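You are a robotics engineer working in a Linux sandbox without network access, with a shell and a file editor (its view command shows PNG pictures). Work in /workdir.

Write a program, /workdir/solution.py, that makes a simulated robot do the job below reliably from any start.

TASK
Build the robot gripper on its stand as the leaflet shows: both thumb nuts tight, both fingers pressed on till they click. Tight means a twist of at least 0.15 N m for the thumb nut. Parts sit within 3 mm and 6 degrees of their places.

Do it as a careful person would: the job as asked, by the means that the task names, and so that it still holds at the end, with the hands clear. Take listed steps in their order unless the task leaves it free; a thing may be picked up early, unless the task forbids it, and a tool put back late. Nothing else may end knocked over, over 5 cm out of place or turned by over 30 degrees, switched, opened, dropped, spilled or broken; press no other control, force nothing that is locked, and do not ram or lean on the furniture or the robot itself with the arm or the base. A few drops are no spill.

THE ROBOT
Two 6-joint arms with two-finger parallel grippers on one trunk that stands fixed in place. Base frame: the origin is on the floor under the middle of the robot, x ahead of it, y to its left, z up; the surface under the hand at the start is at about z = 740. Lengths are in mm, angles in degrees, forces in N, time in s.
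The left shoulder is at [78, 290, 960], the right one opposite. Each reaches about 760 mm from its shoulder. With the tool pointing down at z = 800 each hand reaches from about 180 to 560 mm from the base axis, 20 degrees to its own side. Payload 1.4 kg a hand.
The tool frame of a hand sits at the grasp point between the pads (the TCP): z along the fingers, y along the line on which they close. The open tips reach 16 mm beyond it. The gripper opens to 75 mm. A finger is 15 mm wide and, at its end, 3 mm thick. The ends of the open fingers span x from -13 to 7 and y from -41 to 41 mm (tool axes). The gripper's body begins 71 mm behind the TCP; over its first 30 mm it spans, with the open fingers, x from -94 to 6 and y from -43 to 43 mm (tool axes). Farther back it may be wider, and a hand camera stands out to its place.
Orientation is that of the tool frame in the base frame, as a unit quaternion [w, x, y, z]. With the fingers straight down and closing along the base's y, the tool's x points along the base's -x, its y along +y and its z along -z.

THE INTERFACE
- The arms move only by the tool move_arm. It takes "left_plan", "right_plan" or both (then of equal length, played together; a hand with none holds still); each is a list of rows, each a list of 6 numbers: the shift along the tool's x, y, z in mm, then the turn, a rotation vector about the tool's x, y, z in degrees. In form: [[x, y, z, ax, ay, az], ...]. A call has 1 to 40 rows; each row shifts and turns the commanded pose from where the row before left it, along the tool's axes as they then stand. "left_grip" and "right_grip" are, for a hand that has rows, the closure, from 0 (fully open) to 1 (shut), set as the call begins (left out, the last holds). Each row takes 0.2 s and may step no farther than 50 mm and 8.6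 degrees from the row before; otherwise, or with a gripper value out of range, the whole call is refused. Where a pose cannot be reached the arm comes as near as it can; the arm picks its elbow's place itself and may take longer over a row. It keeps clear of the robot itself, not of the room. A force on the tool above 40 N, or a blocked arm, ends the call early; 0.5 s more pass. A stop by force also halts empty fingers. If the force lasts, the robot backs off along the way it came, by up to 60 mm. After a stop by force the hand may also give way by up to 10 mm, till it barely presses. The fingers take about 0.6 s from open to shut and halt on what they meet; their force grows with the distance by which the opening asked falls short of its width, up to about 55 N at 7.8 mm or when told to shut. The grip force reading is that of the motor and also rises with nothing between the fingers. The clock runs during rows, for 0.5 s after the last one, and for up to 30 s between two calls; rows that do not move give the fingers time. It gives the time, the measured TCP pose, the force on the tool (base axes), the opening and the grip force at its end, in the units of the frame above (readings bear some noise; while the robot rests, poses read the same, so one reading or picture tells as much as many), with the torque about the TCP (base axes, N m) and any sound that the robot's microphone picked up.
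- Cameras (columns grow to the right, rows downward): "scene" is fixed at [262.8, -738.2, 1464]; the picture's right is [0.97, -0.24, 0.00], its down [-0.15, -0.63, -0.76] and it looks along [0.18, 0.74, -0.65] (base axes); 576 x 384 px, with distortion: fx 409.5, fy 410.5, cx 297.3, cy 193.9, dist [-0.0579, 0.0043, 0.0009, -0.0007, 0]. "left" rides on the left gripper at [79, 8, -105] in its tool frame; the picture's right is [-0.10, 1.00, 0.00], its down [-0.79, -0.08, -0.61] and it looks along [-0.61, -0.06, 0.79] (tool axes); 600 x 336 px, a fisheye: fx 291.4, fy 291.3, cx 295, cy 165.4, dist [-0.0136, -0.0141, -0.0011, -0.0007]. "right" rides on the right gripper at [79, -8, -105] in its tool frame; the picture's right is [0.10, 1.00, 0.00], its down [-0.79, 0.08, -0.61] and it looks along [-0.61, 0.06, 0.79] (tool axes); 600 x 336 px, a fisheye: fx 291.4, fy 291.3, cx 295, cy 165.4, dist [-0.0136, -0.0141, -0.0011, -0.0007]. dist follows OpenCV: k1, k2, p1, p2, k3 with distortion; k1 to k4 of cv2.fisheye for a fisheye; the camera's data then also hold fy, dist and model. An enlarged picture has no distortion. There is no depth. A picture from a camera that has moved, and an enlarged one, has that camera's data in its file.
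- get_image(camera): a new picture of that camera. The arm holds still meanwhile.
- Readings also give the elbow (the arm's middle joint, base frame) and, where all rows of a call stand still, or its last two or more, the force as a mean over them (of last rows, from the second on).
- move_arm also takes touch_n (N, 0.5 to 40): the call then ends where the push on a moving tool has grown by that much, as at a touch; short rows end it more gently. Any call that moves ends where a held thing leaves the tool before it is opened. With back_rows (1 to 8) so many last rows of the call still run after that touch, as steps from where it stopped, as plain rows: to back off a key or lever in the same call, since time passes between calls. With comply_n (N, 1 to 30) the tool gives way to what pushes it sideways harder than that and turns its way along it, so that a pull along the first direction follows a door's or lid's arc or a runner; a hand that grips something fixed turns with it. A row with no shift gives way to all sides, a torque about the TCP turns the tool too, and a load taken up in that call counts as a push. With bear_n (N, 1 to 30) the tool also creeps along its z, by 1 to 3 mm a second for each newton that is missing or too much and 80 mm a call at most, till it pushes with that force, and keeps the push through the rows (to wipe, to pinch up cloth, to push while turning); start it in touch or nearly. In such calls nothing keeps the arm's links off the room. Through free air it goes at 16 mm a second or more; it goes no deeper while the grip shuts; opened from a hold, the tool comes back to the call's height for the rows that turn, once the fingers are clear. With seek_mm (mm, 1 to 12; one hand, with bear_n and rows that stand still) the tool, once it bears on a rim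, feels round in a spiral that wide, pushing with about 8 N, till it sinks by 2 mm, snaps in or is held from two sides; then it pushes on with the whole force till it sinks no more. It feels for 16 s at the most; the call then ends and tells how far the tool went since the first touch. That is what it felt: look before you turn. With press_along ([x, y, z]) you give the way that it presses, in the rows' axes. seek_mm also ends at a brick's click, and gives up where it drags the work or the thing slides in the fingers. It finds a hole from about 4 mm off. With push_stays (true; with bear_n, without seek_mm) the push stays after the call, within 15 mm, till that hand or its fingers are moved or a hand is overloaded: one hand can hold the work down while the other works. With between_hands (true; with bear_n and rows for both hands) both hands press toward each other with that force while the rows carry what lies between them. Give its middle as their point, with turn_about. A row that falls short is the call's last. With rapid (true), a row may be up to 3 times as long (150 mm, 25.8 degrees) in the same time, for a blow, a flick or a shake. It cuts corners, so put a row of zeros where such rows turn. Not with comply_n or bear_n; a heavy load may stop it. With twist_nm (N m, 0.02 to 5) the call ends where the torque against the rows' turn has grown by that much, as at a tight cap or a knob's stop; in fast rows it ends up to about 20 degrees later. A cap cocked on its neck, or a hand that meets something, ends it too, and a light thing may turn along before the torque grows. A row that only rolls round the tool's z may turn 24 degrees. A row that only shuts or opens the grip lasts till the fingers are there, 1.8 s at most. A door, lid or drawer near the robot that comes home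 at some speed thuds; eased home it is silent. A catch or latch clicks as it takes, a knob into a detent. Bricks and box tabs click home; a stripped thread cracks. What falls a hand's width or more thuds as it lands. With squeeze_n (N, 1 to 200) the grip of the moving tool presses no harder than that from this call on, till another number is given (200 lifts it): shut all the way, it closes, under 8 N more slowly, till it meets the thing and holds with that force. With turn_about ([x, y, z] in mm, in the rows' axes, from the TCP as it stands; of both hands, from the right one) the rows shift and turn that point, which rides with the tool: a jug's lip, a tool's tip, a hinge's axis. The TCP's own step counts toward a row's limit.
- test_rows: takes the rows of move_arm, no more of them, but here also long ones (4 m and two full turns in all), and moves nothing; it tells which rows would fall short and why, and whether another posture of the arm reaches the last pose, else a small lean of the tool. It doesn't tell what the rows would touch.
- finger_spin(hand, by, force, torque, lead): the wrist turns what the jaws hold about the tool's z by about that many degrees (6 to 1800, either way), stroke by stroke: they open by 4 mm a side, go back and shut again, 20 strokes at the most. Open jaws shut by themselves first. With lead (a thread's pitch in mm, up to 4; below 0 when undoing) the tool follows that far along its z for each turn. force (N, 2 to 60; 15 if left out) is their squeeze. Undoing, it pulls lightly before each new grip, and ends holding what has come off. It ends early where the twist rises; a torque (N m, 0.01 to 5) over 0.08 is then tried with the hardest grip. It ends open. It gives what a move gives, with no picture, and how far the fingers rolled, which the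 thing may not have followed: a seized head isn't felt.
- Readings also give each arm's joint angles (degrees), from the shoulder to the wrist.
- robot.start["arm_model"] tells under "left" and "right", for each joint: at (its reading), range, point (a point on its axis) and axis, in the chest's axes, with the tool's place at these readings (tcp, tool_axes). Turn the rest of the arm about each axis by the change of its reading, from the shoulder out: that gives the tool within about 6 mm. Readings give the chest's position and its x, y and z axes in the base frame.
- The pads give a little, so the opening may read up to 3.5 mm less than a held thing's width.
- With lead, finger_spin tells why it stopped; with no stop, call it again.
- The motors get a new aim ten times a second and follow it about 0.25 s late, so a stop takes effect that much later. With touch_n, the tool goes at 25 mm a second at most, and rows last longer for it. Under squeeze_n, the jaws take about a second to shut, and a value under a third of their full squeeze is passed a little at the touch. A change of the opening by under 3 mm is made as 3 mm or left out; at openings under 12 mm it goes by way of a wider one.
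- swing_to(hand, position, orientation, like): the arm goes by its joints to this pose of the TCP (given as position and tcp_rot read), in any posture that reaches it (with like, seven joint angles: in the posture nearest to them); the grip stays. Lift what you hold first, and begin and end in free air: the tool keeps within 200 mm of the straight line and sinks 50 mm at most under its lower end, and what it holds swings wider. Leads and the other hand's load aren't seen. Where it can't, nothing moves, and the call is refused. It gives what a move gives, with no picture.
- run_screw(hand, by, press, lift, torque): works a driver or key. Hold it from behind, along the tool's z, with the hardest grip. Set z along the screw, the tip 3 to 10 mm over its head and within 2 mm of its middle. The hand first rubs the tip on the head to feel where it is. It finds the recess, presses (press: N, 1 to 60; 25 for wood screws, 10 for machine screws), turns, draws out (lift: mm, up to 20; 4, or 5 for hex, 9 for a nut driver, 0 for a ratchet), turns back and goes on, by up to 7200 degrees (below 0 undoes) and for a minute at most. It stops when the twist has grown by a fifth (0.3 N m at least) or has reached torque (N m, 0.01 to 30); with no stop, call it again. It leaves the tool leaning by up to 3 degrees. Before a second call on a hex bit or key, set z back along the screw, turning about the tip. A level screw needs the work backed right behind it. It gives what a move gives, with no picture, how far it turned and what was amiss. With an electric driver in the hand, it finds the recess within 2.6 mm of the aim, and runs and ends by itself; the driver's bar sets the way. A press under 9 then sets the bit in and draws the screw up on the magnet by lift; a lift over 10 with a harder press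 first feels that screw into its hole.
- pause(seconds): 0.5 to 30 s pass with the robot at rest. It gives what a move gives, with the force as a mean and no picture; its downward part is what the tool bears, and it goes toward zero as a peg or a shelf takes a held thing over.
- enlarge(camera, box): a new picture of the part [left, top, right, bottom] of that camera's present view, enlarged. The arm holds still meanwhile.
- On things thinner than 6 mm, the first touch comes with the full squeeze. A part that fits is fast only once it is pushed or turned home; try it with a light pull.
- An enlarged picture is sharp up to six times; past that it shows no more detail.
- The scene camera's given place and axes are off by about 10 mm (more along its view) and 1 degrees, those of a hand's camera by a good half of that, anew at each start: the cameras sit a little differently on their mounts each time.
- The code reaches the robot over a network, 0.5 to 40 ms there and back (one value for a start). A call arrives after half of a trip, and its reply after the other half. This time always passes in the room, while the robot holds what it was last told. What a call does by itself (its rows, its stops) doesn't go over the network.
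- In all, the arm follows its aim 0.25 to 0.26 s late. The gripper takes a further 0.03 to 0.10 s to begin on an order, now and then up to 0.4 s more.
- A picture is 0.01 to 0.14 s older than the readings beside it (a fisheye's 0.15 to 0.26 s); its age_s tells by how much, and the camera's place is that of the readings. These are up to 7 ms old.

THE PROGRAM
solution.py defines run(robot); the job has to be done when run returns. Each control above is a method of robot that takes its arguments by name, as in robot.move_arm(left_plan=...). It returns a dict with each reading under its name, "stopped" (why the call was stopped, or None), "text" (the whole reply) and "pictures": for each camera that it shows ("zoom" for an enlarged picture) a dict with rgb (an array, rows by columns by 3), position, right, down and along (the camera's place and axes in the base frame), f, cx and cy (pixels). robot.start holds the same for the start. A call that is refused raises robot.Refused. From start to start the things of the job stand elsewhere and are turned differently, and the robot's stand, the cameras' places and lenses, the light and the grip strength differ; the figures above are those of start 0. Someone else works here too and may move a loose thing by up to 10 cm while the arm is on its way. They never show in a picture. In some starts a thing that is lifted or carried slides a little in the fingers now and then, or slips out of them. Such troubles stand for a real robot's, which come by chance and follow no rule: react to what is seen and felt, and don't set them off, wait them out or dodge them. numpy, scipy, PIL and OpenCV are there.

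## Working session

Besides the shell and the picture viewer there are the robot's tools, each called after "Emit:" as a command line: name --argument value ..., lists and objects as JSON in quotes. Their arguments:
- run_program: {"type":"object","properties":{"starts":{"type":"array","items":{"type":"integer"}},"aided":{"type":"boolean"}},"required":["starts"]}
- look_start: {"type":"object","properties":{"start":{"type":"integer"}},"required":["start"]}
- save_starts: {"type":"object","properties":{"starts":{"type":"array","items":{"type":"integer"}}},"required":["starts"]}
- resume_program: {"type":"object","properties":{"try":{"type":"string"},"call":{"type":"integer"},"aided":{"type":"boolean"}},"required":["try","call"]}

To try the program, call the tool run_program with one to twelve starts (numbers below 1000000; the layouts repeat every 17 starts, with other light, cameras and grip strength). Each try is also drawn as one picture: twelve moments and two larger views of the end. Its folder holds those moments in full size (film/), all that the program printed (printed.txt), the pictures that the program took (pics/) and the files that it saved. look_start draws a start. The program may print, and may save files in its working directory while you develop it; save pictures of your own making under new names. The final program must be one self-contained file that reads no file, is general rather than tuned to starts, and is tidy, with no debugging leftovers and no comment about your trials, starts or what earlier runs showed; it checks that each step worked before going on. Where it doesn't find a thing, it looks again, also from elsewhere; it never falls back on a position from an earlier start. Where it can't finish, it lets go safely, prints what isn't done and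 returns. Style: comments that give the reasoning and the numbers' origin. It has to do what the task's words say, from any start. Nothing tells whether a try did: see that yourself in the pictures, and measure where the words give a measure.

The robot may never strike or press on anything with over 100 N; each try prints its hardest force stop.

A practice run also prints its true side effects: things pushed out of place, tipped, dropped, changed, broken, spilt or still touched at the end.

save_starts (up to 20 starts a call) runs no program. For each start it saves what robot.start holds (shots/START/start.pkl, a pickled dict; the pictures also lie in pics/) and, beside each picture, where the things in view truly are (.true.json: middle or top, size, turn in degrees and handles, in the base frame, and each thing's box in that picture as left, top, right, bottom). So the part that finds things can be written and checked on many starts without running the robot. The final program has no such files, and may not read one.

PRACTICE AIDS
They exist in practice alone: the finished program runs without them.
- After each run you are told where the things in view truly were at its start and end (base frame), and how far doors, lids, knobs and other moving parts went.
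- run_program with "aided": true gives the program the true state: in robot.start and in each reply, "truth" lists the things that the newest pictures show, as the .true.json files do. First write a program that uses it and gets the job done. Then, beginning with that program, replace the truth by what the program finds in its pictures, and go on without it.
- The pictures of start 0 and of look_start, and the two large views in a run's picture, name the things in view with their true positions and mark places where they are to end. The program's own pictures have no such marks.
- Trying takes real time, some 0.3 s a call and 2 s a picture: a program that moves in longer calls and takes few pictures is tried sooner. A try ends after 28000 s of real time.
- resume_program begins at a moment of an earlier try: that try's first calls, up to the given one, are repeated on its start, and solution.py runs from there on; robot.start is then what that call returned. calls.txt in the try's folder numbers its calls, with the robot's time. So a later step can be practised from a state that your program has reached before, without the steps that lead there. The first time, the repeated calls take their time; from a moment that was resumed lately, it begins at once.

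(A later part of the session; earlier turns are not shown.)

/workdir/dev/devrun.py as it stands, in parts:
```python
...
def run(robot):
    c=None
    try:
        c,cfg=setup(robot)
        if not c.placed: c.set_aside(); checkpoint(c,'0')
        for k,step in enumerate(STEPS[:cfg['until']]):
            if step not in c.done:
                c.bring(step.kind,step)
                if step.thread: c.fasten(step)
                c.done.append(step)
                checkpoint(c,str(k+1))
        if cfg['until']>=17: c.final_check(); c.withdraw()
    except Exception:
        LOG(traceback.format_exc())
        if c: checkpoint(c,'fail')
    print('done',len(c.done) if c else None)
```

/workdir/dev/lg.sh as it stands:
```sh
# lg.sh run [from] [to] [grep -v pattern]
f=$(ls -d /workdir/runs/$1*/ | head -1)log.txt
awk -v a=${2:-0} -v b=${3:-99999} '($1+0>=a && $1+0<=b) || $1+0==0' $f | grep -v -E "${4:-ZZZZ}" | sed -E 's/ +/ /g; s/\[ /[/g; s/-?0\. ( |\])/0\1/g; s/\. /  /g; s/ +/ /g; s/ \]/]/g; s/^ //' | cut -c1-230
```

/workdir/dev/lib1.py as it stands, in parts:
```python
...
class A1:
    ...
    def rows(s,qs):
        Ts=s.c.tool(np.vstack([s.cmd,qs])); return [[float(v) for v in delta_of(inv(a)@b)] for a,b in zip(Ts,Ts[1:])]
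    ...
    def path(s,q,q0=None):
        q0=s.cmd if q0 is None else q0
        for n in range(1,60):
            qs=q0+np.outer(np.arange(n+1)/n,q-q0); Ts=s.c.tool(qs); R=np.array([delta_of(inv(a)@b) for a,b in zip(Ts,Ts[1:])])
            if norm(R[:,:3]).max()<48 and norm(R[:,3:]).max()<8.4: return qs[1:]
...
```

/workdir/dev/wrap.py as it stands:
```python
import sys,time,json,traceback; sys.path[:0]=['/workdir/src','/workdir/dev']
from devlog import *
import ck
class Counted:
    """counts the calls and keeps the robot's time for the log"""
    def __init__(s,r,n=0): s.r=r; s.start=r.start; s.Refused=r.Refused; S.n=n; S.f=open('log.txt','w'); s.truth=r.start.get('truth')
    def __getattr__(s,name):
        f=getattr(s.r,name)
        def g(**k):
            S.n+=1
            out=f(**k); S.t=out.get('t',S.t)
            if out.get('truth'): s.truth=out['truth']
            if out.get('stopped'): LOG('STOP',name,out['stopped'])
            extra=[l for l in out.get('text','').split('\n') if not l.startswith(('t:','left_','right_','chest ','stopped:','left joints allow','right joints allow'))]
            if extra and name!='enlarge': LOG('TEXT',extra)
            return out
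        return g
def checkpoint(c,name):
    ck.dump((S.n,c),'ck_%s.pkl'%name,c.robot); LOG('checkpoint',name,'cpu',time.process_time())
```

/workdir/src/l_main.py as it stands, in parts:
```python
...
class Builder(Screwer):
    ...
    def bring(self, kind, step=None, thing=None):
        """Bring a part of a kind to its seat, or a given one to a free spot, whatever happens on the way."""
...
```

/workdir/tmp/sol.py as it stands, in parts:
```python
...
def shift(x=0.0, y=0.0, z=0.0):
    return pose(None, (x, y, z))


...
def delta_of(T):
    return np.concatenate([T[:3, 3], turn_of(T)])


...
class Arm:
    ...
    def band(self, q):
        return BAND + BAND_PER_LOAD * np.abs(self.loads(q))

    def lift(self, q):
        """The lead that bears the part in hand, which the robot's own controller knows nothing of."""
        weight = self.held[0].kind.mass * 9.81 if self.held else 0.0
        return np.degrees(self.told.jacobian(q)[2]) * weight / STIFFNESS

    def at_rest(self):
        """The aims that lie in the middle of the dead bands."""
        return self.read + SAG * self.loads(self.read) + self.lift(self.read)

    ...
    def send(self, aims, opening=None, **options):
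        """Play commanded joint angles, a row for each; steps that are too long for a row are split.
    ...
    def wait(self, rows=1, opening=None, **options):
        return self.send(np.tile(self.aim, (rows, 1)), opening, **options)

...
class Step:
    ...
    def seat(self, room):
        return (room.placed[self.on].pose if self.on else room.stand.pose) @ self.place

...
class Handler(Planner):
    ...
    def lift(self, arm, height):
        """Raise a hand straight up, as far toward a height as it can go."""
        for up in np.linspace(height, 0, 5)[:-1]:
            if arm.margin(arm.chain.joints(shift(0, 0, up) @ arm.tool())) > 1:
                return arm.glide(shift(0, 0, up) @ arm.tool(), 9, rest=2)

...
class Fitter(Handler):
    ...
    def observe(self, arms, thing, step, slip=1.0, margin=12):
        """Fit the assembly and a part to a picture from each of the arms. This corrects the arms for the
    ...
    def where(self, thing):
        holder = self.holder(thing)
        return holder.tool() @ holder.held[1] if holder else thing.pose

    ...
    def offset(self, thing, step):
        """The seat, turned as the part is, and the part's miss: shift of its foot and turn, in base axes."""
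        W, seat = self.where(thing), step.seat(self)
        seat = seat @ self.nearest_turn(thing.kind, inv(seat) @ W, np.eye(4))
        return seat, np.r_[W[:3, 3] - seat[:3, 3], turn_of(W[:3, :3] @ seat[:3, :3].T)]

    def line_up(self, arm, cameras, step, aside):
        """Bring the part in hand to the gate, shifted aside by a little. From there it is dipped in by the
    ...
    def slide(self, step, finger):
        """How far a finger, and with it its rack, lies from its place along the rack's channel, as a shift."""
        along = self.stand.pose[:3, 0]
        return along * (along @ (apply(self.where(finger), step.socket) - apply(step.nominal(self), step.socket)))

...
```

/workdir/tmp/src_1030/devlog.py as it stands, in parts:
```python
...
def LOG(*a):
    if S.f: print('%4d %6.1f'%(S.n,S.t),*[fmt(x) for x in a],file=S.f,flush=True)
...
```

View /workdir/tmp/m.png

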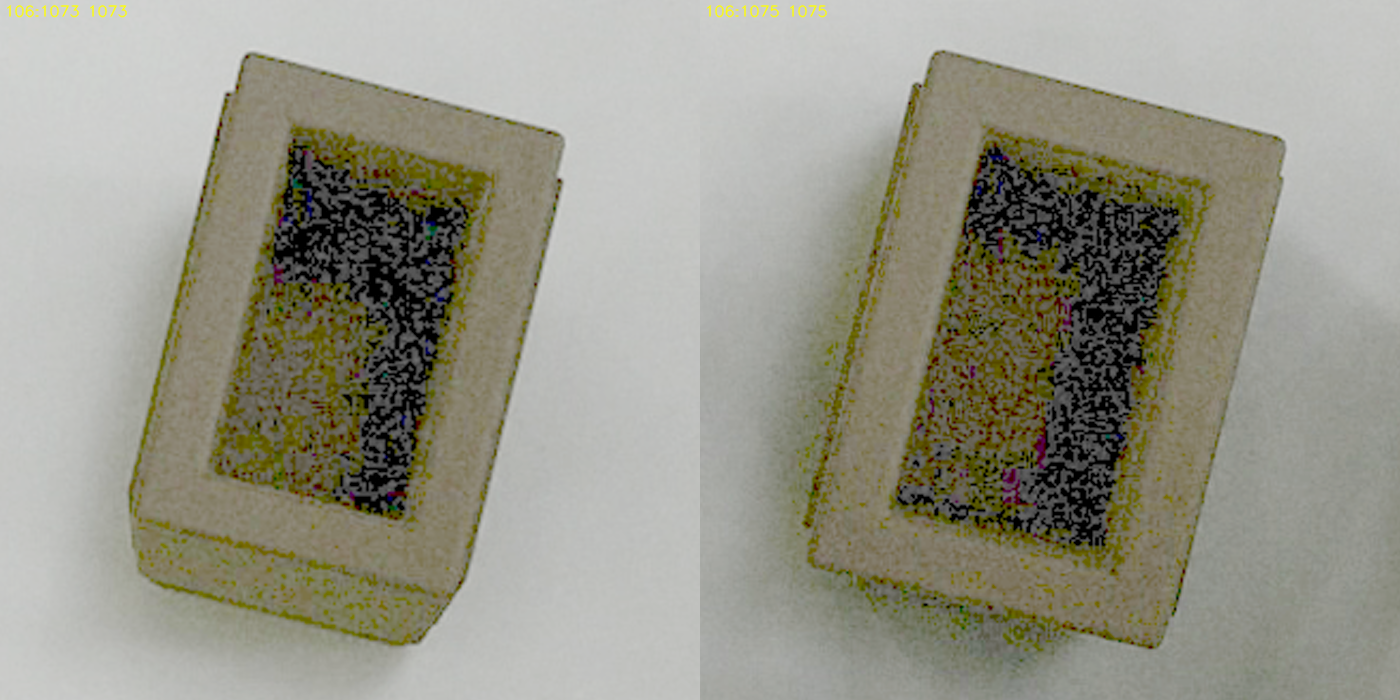

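```bash
cd /workdir/dev; cat > exps.py <<'EOF'
from wrap import *
from l_main import *
class Over(Exception): pass
def wiggle(arm,kind):
    a=arm.aim.copy(); band=arm.band(arm.read); rows=[]
    if kind=='roll':
        for amp in (8,-7,6,-5,4,-3,2):
            rows+=[a+np.eye(6)[5]*amp*s for s in (1,1)]
    if kind=='circle':
        mid=a.copy(); mid[3:5]=arm.at_rest()[3:5]
        for t in np.arange(0,2.01,1/6):
            r=band[3:5]+0.6
            q=mid.copy(); q[3:5]+=r*[np.cos(2*np.pi*t),np.sin(2*np.pi*t)]; rows.append(q)
        a=mid
    if kind=='peck':
        up=arm.at_rest(); up[1]=arm.read[1]-(band[1]+0.35)*np.sign(a[1]-arm.read[1])
        for k in range(4): rows+=[up,up,a,a]
    arm.send(np.vstack(rows+[a,a]))
def pad(c,cfg):
    rng=np.random.default_rng(cfg.get('seed',0))
    def insert(self,arm,cameras,step,drop,tries):
        thing=arm.held[0]; arm.wait(2,squeeze_n=cfg.get('squeeze',35))
        for trial in range(cfg['trials']):
            aside=np.r_[rng.uniform(-1,1,2)*cfg.get('scatter',0.6),0]
            self.line_up(arm,cameras,step,aside)
            ok=self.dip(arm,step); out=[('dip',round(self.offset(thing,step)[1][2],1))]
            for kind in rng.permutation(cfg['kinds']):
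                if self.offset(thing,step)[1][2]<19.6: break
                wiggle(arm,kind); out.append((kind,round(self.offset(thing,step)[1][2],1)))
            self.observe(cameras,thing,step); seat,miss=self.offset(thing,step)
            LOG('TRIAL',aside[:2],out,delta_of(inv(seat@shift(0,0,miss[2]))@self.where(thing)),miss[2],self.slide(step.on,self.placed[step.on]))
            self.lift(arm,step.rim+5-miss[2])
            if self.offset(thing,step)[1][2]<23.5: self.lift(arm,4)
        raise Over
    Builder.insert=insert
    try: c.bring(PAD,next(s for s in PAD_STEPS if s not in c.done))
    except Over: pass
EOF
python - <<'EOF'
s=open('/workdir/dev/devrun.py').read()
s=s.replace("        if not c.placed:","        if cfg.get('exp'):\n            import exps; return getattr(exps,cfg['exp'])(c,cfg)\n        if not c.placed:")
open('/workdir/dev/devrun.py','w').write(s)
EOF
cat > cfg.json <<'EOF'
{"resume":"/workdir/runs/045_start112/ck_13.pkl","until":17,"exp":"pad","trials":24,"kinds":["roll","circle","peck"]}
EOF
cd ..; python -c "
import sys; sys.path[:0]=['src','dev']
import exps,devrun"; grep 'checkpoint 13' runs/045_start112/log.txt
```

```text
 762 1071.6 checkpoint 13 cpu 129.64
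```

Emit:
resume_program --try "045_start112" --call 762

```text
start 112: the program ran to its end; ended at 2304 s after 1142 calls; force stops 0; side effects: gripper pad0 is still touched; picture: runs/046_start112/film.png
truly, at the start (base frame, mm): gear motor middle [358.0, -232.0, 769.0], turned -120.0 degrees; driver board middle [549.0, 171.0, 764.0], turned -87.0 degrees; capacitor middle [326.0, 110.0, 755.0], turned -106.0 degrees; gripper shell middle [542.0, 272.0, 763.0], turned 34.0 degrees; guide deck middle [321.0, 278.0, 748.0], turned 111.0 degrees; brass pinion middle [282.0, 39.0, 750.0], turned -92.0 degrees; slotted cover middle [519.0, -314.0, 761.0], turned -73.0 degrees; toothed rack middle [416.0, 99.0, 757.0], turned -89.0 degrees; finger pad middle [350.0, -371.0, 753.0], turned 30.0 degrees; toothed rack middle [557.0, -59.0, 757.0], turned 98.0 degrees; finger pad middle [554.0, -453.0, 753.0], turned -90.0 degrees; camera mast middle [551.0, 120.0, 776.0], turned -87.0 degrees; wrist camera middle [272.0, -429.0, 752.0], turned 126.0 degrees; thumb nut middle [414.0, -339.0, 749.0], turned -4.0 degrees; gripper finger middle [251.0, -350.0, 748.0], turned 13.0 degrees; thumb nut middle [297.0, -153.0, 749.0], turned -134.0 degrees
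truly, at the end (base frame, mm): gear motor middle [464.0, -45.0, 808.0], turned 162.0 degrees; capacitor middle [465.0, -78.0, 794.0], turned 31.0 degrees; gripper shell middle [465.0, -46.0, 799.0], turned -90.0 degrees; guide deck middle [465.0, -45.0, 830.0], turned 90.0 degrees; brass pinion middle [465.0, -45.0, 838.0], turned 135.0 degrees; slotted cover middle [464.0, -45.0, 841.0], turned 90.0 degrees; toothed rack middle [447.0, -22.0, 845.0], turned -90.0 degrees; finger pad middle [487.0, -6.0, 944.0], turned 89.0 degrees; toothed rack middle [482.0, -61.0, 845.0], turned 90.0 degrees; finger pad middle [554.0, -453.0, 753.0], turned -90.0 degrees; camera mast middle [550.0, 120.0, 776.0], turned -87.0 degrees; wrist camera middle [272.0, -429.0, 752.0], turned 126.0 degrees; thumb nut middle [465.0, -106.0, 853.0], turned -128.0 degrees; gripper finger middle [473.0, -66.0, 882.0], turned 91.0 degrees; thumb nut middle [465.0, 16.0, 853.0], turned 179.0 degrees; gripper finger middle [460.0, -17.0, 882.0], turned -90.0 degrees
```

```bash
cd /workdir; sh dev/lg.sh 046_start112 0 5000 'zzz' | grep -E 'TRIAL|HALT|Trace|Error|STOP' | cut -c1-220; tail -5 runs/046_start112/log.txt | cut -c1-250
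```

```text
785 1103.1 TRIAL [0.16 -0.28] [[dip 17.60]] [0.04 0.35 -0 -0.96 0.27 -0.34] 17.77 [0 -0.24 0]
806 1126.4 TRIAL [-0.58 0.38] [[dip 22.10] [roll 15.40]] [0.04 -0.05 0 2.75 1.23 -1.37] 15.37 [-0 0.3 0]
833 1154.1 TRIAL [0.13 0.28] [[dip 21.60] [roll 15.50]] [0.24 -0.6 0.02 -1.72 0.31 -0.85] 15.82 [-0 1.01 0]
851 1168.2 TRIAL [0.38 -0.6] [[dip 14.90]] [-0.17 -0.2 0 0.69 0.99 -0.93] 15.09 [-0 1.04 0]
871 1188.2 TRIAL [-0.56 0.28] [[dip 21.30] [roll 12.10]] [0.17 -0.15 0 0.82 1.26 -0.22] 12.53 [-0.01 2.2 0]
902 1219.4 TRIAL [0.44 0.05] [[dip 20.80] [circle 13.80]] [-0.25 0.16 -0 3.43 1.63 1.23] 13.56 [-0.01 2.73 0]
917 1231.3 TRIAL [-0.09 -0.57] [[dip 18.00]] [-0.27 0.3 -0 1.99 0.57 -0.22] 18.15 [-0.01 2.22 0]
947 1263.7 TRIAL [0.2 0.18] [[dip 21.40] [peck 17.30]] [-0.14 -0.09 0 1.89 1.47 0.66] 17.57 [-0.01 2.25 0]
974 1288.2 TRIAL [-0.14 0.6] [[dip 21.10] [roll 17.70]] [0.31 -0.26 0.02 0.84 0.19 -0.36] 17.61 [-0.01 4.9 0]
996 1313.9 TRIAL [0.18 0.23] [[dip 23.30] [circle 20.10] [peck 19.30]] [0.4 -0.35 0.05 0.35 1.15 0.59] 18.74 [-0.01 5.3 0]
1014 1326.8 TRIAL [0.27 0.03] [[dip 17.30]] [-0.05 -0.11 0.03 0.57 1.47 0.09] 17.49 [-0.02 5.32 0]
1014 1326.8 HALT out of the right arm's reach
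1056 1383.5 TRIAL [0.52 -0.17] [[dip 19.90] [roll 17.30]] [0.22 -0.24 0.05 2.18 0.93 -0.95] 17.48 [-0.01 2.91 0]
1080 1407.1 TRIAL [-0.21 0.11] [[dip 21.30] [circle 17.60]] [-0.29 0.28 0.02 2.85 1.79 -0.22] 17.47 [-0.01 2.97 0]
1112 1449.4 TRIAL [-0.13 0.47] [[dip 20.80] [peck 21.30] [circle 20.80] [roll 19.50]] [-0.12 -0.33 0.06 3.22 2.16 -2.43] 19.84 [-0.01 2.69 0]
1142 1483.7 TRIAL [-0.5 0.4] [[dip 21.80] [peck 18.60]] [-0.12 0.16 0.02 4.03 2.09 -2.62] 18.63 [-0.01 2.93 0]
1172 1514.9 TRIAL [0.45 -0.53] [[dip 18.70]] [-0.08 0.25 -0 4.08 -0.52 0.32] 18.97 [-0.01 2.7 0]
1202 1545.9 TRIAL [-0.42 -0.06] [[dip 22.20] [roll 19.10]] [0.15 -0.26 0.02 2.87 -0.72 -1.62] 19.24 [-0.01 4.95 0]
1231 1576.0 TRIAL [-0.32 -0.54] [[dip 15.80]] [-0.01 0.32 -0 4.04 0.32 0.32] 18.68 [-0.01 4.92 0]
1260 1604.2 TRIAL [-0.36 -0.49] [[dip 16.60]] [-0.12 -0.01 0.01 3.98 0.67 -0.43] 18.98 [-0.01 5.2 0]
1290 1638.0 TRIAL [-0.24 0.21] [[dip 21.70] [circle 14.20]] [-0.23 0.23 -0 4.6 1.76 -0.76] 14.62 [-0.02 5.42 0]
1319 1664.5 TRIAL [0.53 -0.16] [[dip 16.70]] [-0.35 -0.3 0.03 1.22 1.12 -0.06] 16.80 [-0.02 5.71 0]
1351 1705.4 TRIAL [0.15 0.51] [[dip 21.80] [peck 22.10] [circle 21.70] [roll 21.80]] [0.95 -5.41 0.36 0.91 1.95 -1.96] 21.98 [-0.02 5.72 0]
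1388 1745.2 TRIAL [0.55 0] [[dip 21.20] [peck 21.20] [circle 21.20] [roll 15.60]] [0.15 -0.21 0.04 1.49 1.43 -0.35] 15.59 [-0.02 5.88 0]
1420 1787.4 TRIAL [0.14 0.59] [[dip 22.00] [peck 21.90] [roll 21.40] [circle 21.50]] [2.49 -5.08 0.39 2.04 1.96 -1.9] 22.18 [-0.02 6.01 0]
1455 1829.4 TRIAL [0.31 0] [[dip 21.50] [circle 21.20] [peck 22.00] [roll 21.70]] [0.39 -7.4 0.52 0.68 2.07 -1.83] 21.86 [-0.02 5.99 0]
1497 1873.7 TRIAL [0.34 -0.1] [[dip 21.80] [roll 21.80] [peck 21.60] [circle 21.50]] [1.83 -7.48 0.53 -0.24 1.67 -0.47] 22.10 [-0.02 6.12 0]
1544 1920.1 TRIAL [0.25 0.52] [[dip 21.40] [circle 21.60] [peck 21.20] [roll 21.30]] [3.29 -11.33 0.79 -0.06 0.78 -1.18] 21.86 [-0.02 6.13 0]
1585 1965.1 TRIAL [0.27 0.51] [[dip 21.90] [roll 21.50] [peck 21.50] [circle 21.20]] [2.02 -10.16 0.7 -0.28 0.61 -1.83] 21.97 [-0.02 6.16 0]
1622 2008.6 TRIAL [-0.58 0.44] [[dip 21.10] [roll 21.20] [circle 21.20] [peck 20.90]] [4.75 -7.47 0.6 0.06 2.07 -0.21] 21.88 [-0.02 6.3 0]
1668 2056.9 TRIAL [0.55 -0.42] [[dip 20.60] [circle 20.50] [peck 20.20] [roll 20.20]] [5.87 -12.07 0.91 -1.03 1.14 -0.78] 21.90 [-0.02 6.35 0]
1713 2102.3 TRIAL [0.47 0.39] [[dip 22.10] [roll 21.80] [circle 21.90] [peck 21.70]] [6.6 -9.2 0.69 -0.07 0.51 -0.38] 21.95 [-0.02 6.39 0]
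1760 2150.2 TRIAL [-0.32 0.36] [[dip 21.80] [roll 22.00] [peck 22.40] [circle 21.50]] [8.02 -9.64 0.76 -0.33 0.92 -0.22] 21.84 [-0.02 6.46 0]
1809 2202.2 TRIAL [-0.28 0.05] [[dip 21.00] [peck 20.60] [circle 20.60] [roll 20.70]] [7.2 -8.88 0.67 -0.32 1.1 -0.08] 21.99 [-0.02 6.39 0]
1855 2254.1 TRIAL [-0.55 0.28] [[dip 21.30] [circle 20.80] [peck 20.90] [roll 20.70]] [1.82 -6.93 0.52 0.12 2.16 -1.2] 22.04 [-0.02 6.41 0]
1903 2302.6 TRIAL [-0.57 0.26] [[dip 20.00] [roll 19.90] [peck 19.70] [circle 19.40]] [6.17 -10.23 0.79 -0.51 1.43 -0.42] 21.89 [-0.02 6.61 0]
1895 2288.5   gate [ 3.87  3.57  1.83  0.31 -0.32  0.1 ]
1897 2288.5   observe [fing:77/0.68 fing:248/0.62 thum:97/0.20 cove:82/0.13 fing:65/0.95 fing:288/0.83 thum:80/0.71 cove:57/0.84] [ 0.3  0.1 -0.4  0.4  0.4 -0.2 -1.  -0.1  0.1 -0.   0.4  0.1] [-0.  -0.5 -0.1]
1898 2290.4   dip to 16.90 [ 5.13  3.13 20.03 -1.5   0.89 -0.02] [-7.  -7.2  0.9]
1903 2302.6   observe [fing:67/0.72 fing:194/0.78 thum:92/0.75 cove:53/0.85 fing:64/0.93 fing:251/0.84 thum:100/0.74 cove:65/0.78] [-0.3 -0.   0.2  0.  -0.1 -0.2  0.9  0.  -0.1 -0.3 -0.5 -0.1] [-0.  -0.5 -0. ]
1903 2302.6 TRIAL [-0.57  0.26] [[dip 20.00] [roll 19.90] [peck 19.70] [circle 19.40]] [  6.17 -10.23   0.79  -0.51   1.43  -0.42] 21.89 [-0.02  6.61 -0.  ]
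```

```bash
cd /workdir/runs; for r in 045_start* 046* 044_start*; do echo $r $(stat -c %y $r/ck_found.pkl $r/ck_9.pkl $r/ck_17.pkl $r/log.txt $r/film.png 2>/dev/null | cut -c12-19); done; stat -c '%y %n' 046*/k/* | sort | sed -n '1p;$p'; nproc; free -m
```

```text
045_start104 12:29:36 12:41:12 13:13:36 13:19:40 00:00:00
045_start105 12:30:14 12:45:32 13:16:56 13:21:01 00:00:00
045_start108 12:30:11 12:42:19 13:16:14 13:23:30 00:00:00
045_start111 12:30:56 12:41:58 13:05:25 13:14:43 00:00:00
045_start112 12:30:33 12:42:11 13:10:00 13:13:19 00:00:00
046_start112 14:28:59 00:00:00
044_start102 11:11:05 11:37:50 00:00:00
044_start109 11:11:29 11:23:49 00:00:00
044_start113 11:13:34 11:28:29 11:47:11 00:00:00
044_start115 11:11:09 11:33:02 12:01:02 00:00:00
044_start117 11:10:59 11:23:25 11:44:38 00:00:00
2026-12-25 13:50:37.658228318 +0000 046_start112/k/0765_1_locate_finger_pad.pkl
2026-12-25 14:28:59.975890440 +0000 046_start112/k/1903_281_observe_finger_pad.pkl
2
               total        used        free      shared  buff/cache   available
Mem:            3984         349        3133          13         756        3635
Swap:              0           0           0
```

```bash
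cd /workdir; ls; wc -l src/*.py dev/*.py; cat dev/cfg.json; cat solution.py
```

```text
dev
pics
runs
shots
solution.py
src
start0
tmp
   294 src/a_geom.py
   240 src/b_fit.py
   107 src/c_chain.py
   182 src/d_shapes.py
    18 src/devlog.py
   281 src/e_arm.py
   234 src/f_space.py
   182 src/g_look.py
   304 src/h_find.py
   321 src/i_grasp.py
   548 src/j_work.py
    91 src/k_screw.py
   220 src/l_main.py
    11 dev/absoff.py
    14 dev/askew.py
    13 dev/build.py
    66 dev/calan.py
    42 dev/calan2.py
    20 dev/calan3.py
    27 dev/calan4.py
    27 dev/calan5.py
    40 dev/calan6.py
    18 dev/calan7.py
    18 dev/camfit.py
    15 dev/chk.py
    24 dev/ck.py
     3 dev/cu.py
    14 dev/da.py
    28 dev/dettest.py
    43 dev/devrun.py
     5 dev/ed.py
    47 dev/exp1.py
    37 dev/exps.py
    18 dev/far.py
    18 dev/hulltest.py
    22 dev/kv.py
    88 dev/lib0.py
    32 dev/lib1.py
    15 dev/mont.py
    14 dev/nud.py
    23 dev/nud2.py
    20 dev/paddepth.py
    23 dev/padfit.py
    18 dev/padfit2.py
    17 dev/padtries.py
    22 dev/plantest.py
    83 dev/pm.py
    12 dev/pz.py
    22 dev/rackfit.py
    15 dev/rect.py
    19 dev/righttest.py
    34 dev/rivtest.py
    15 dev/rivtest2.py
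    13 dev/seen.py
    10 dev/shuts.py
    23 dev/slidetest.py
    18 dev/sv.py
    21 dev/tilt.py
    30 dev/tints.py
    17 dev/tries.py
    51 dev/viz.py
    19 dev/wrap.py
    14 dev/wt.py
    31 dev/wutest.py
    19 dev/wutest2.py
    22 dev/wutest3.py
    21 dev/wutest4.py
    21 dev/wuview.py
  4394 total
{"resume":"/workdir/runs/045_start112/ck_13.pkl","until":17,"exp":"pad","trials":24,"kinds":["roll","circle","peck"]}
import sys; sys.path[:0]=['/workdir/src','/workdir/dev']
from devrun import run
```

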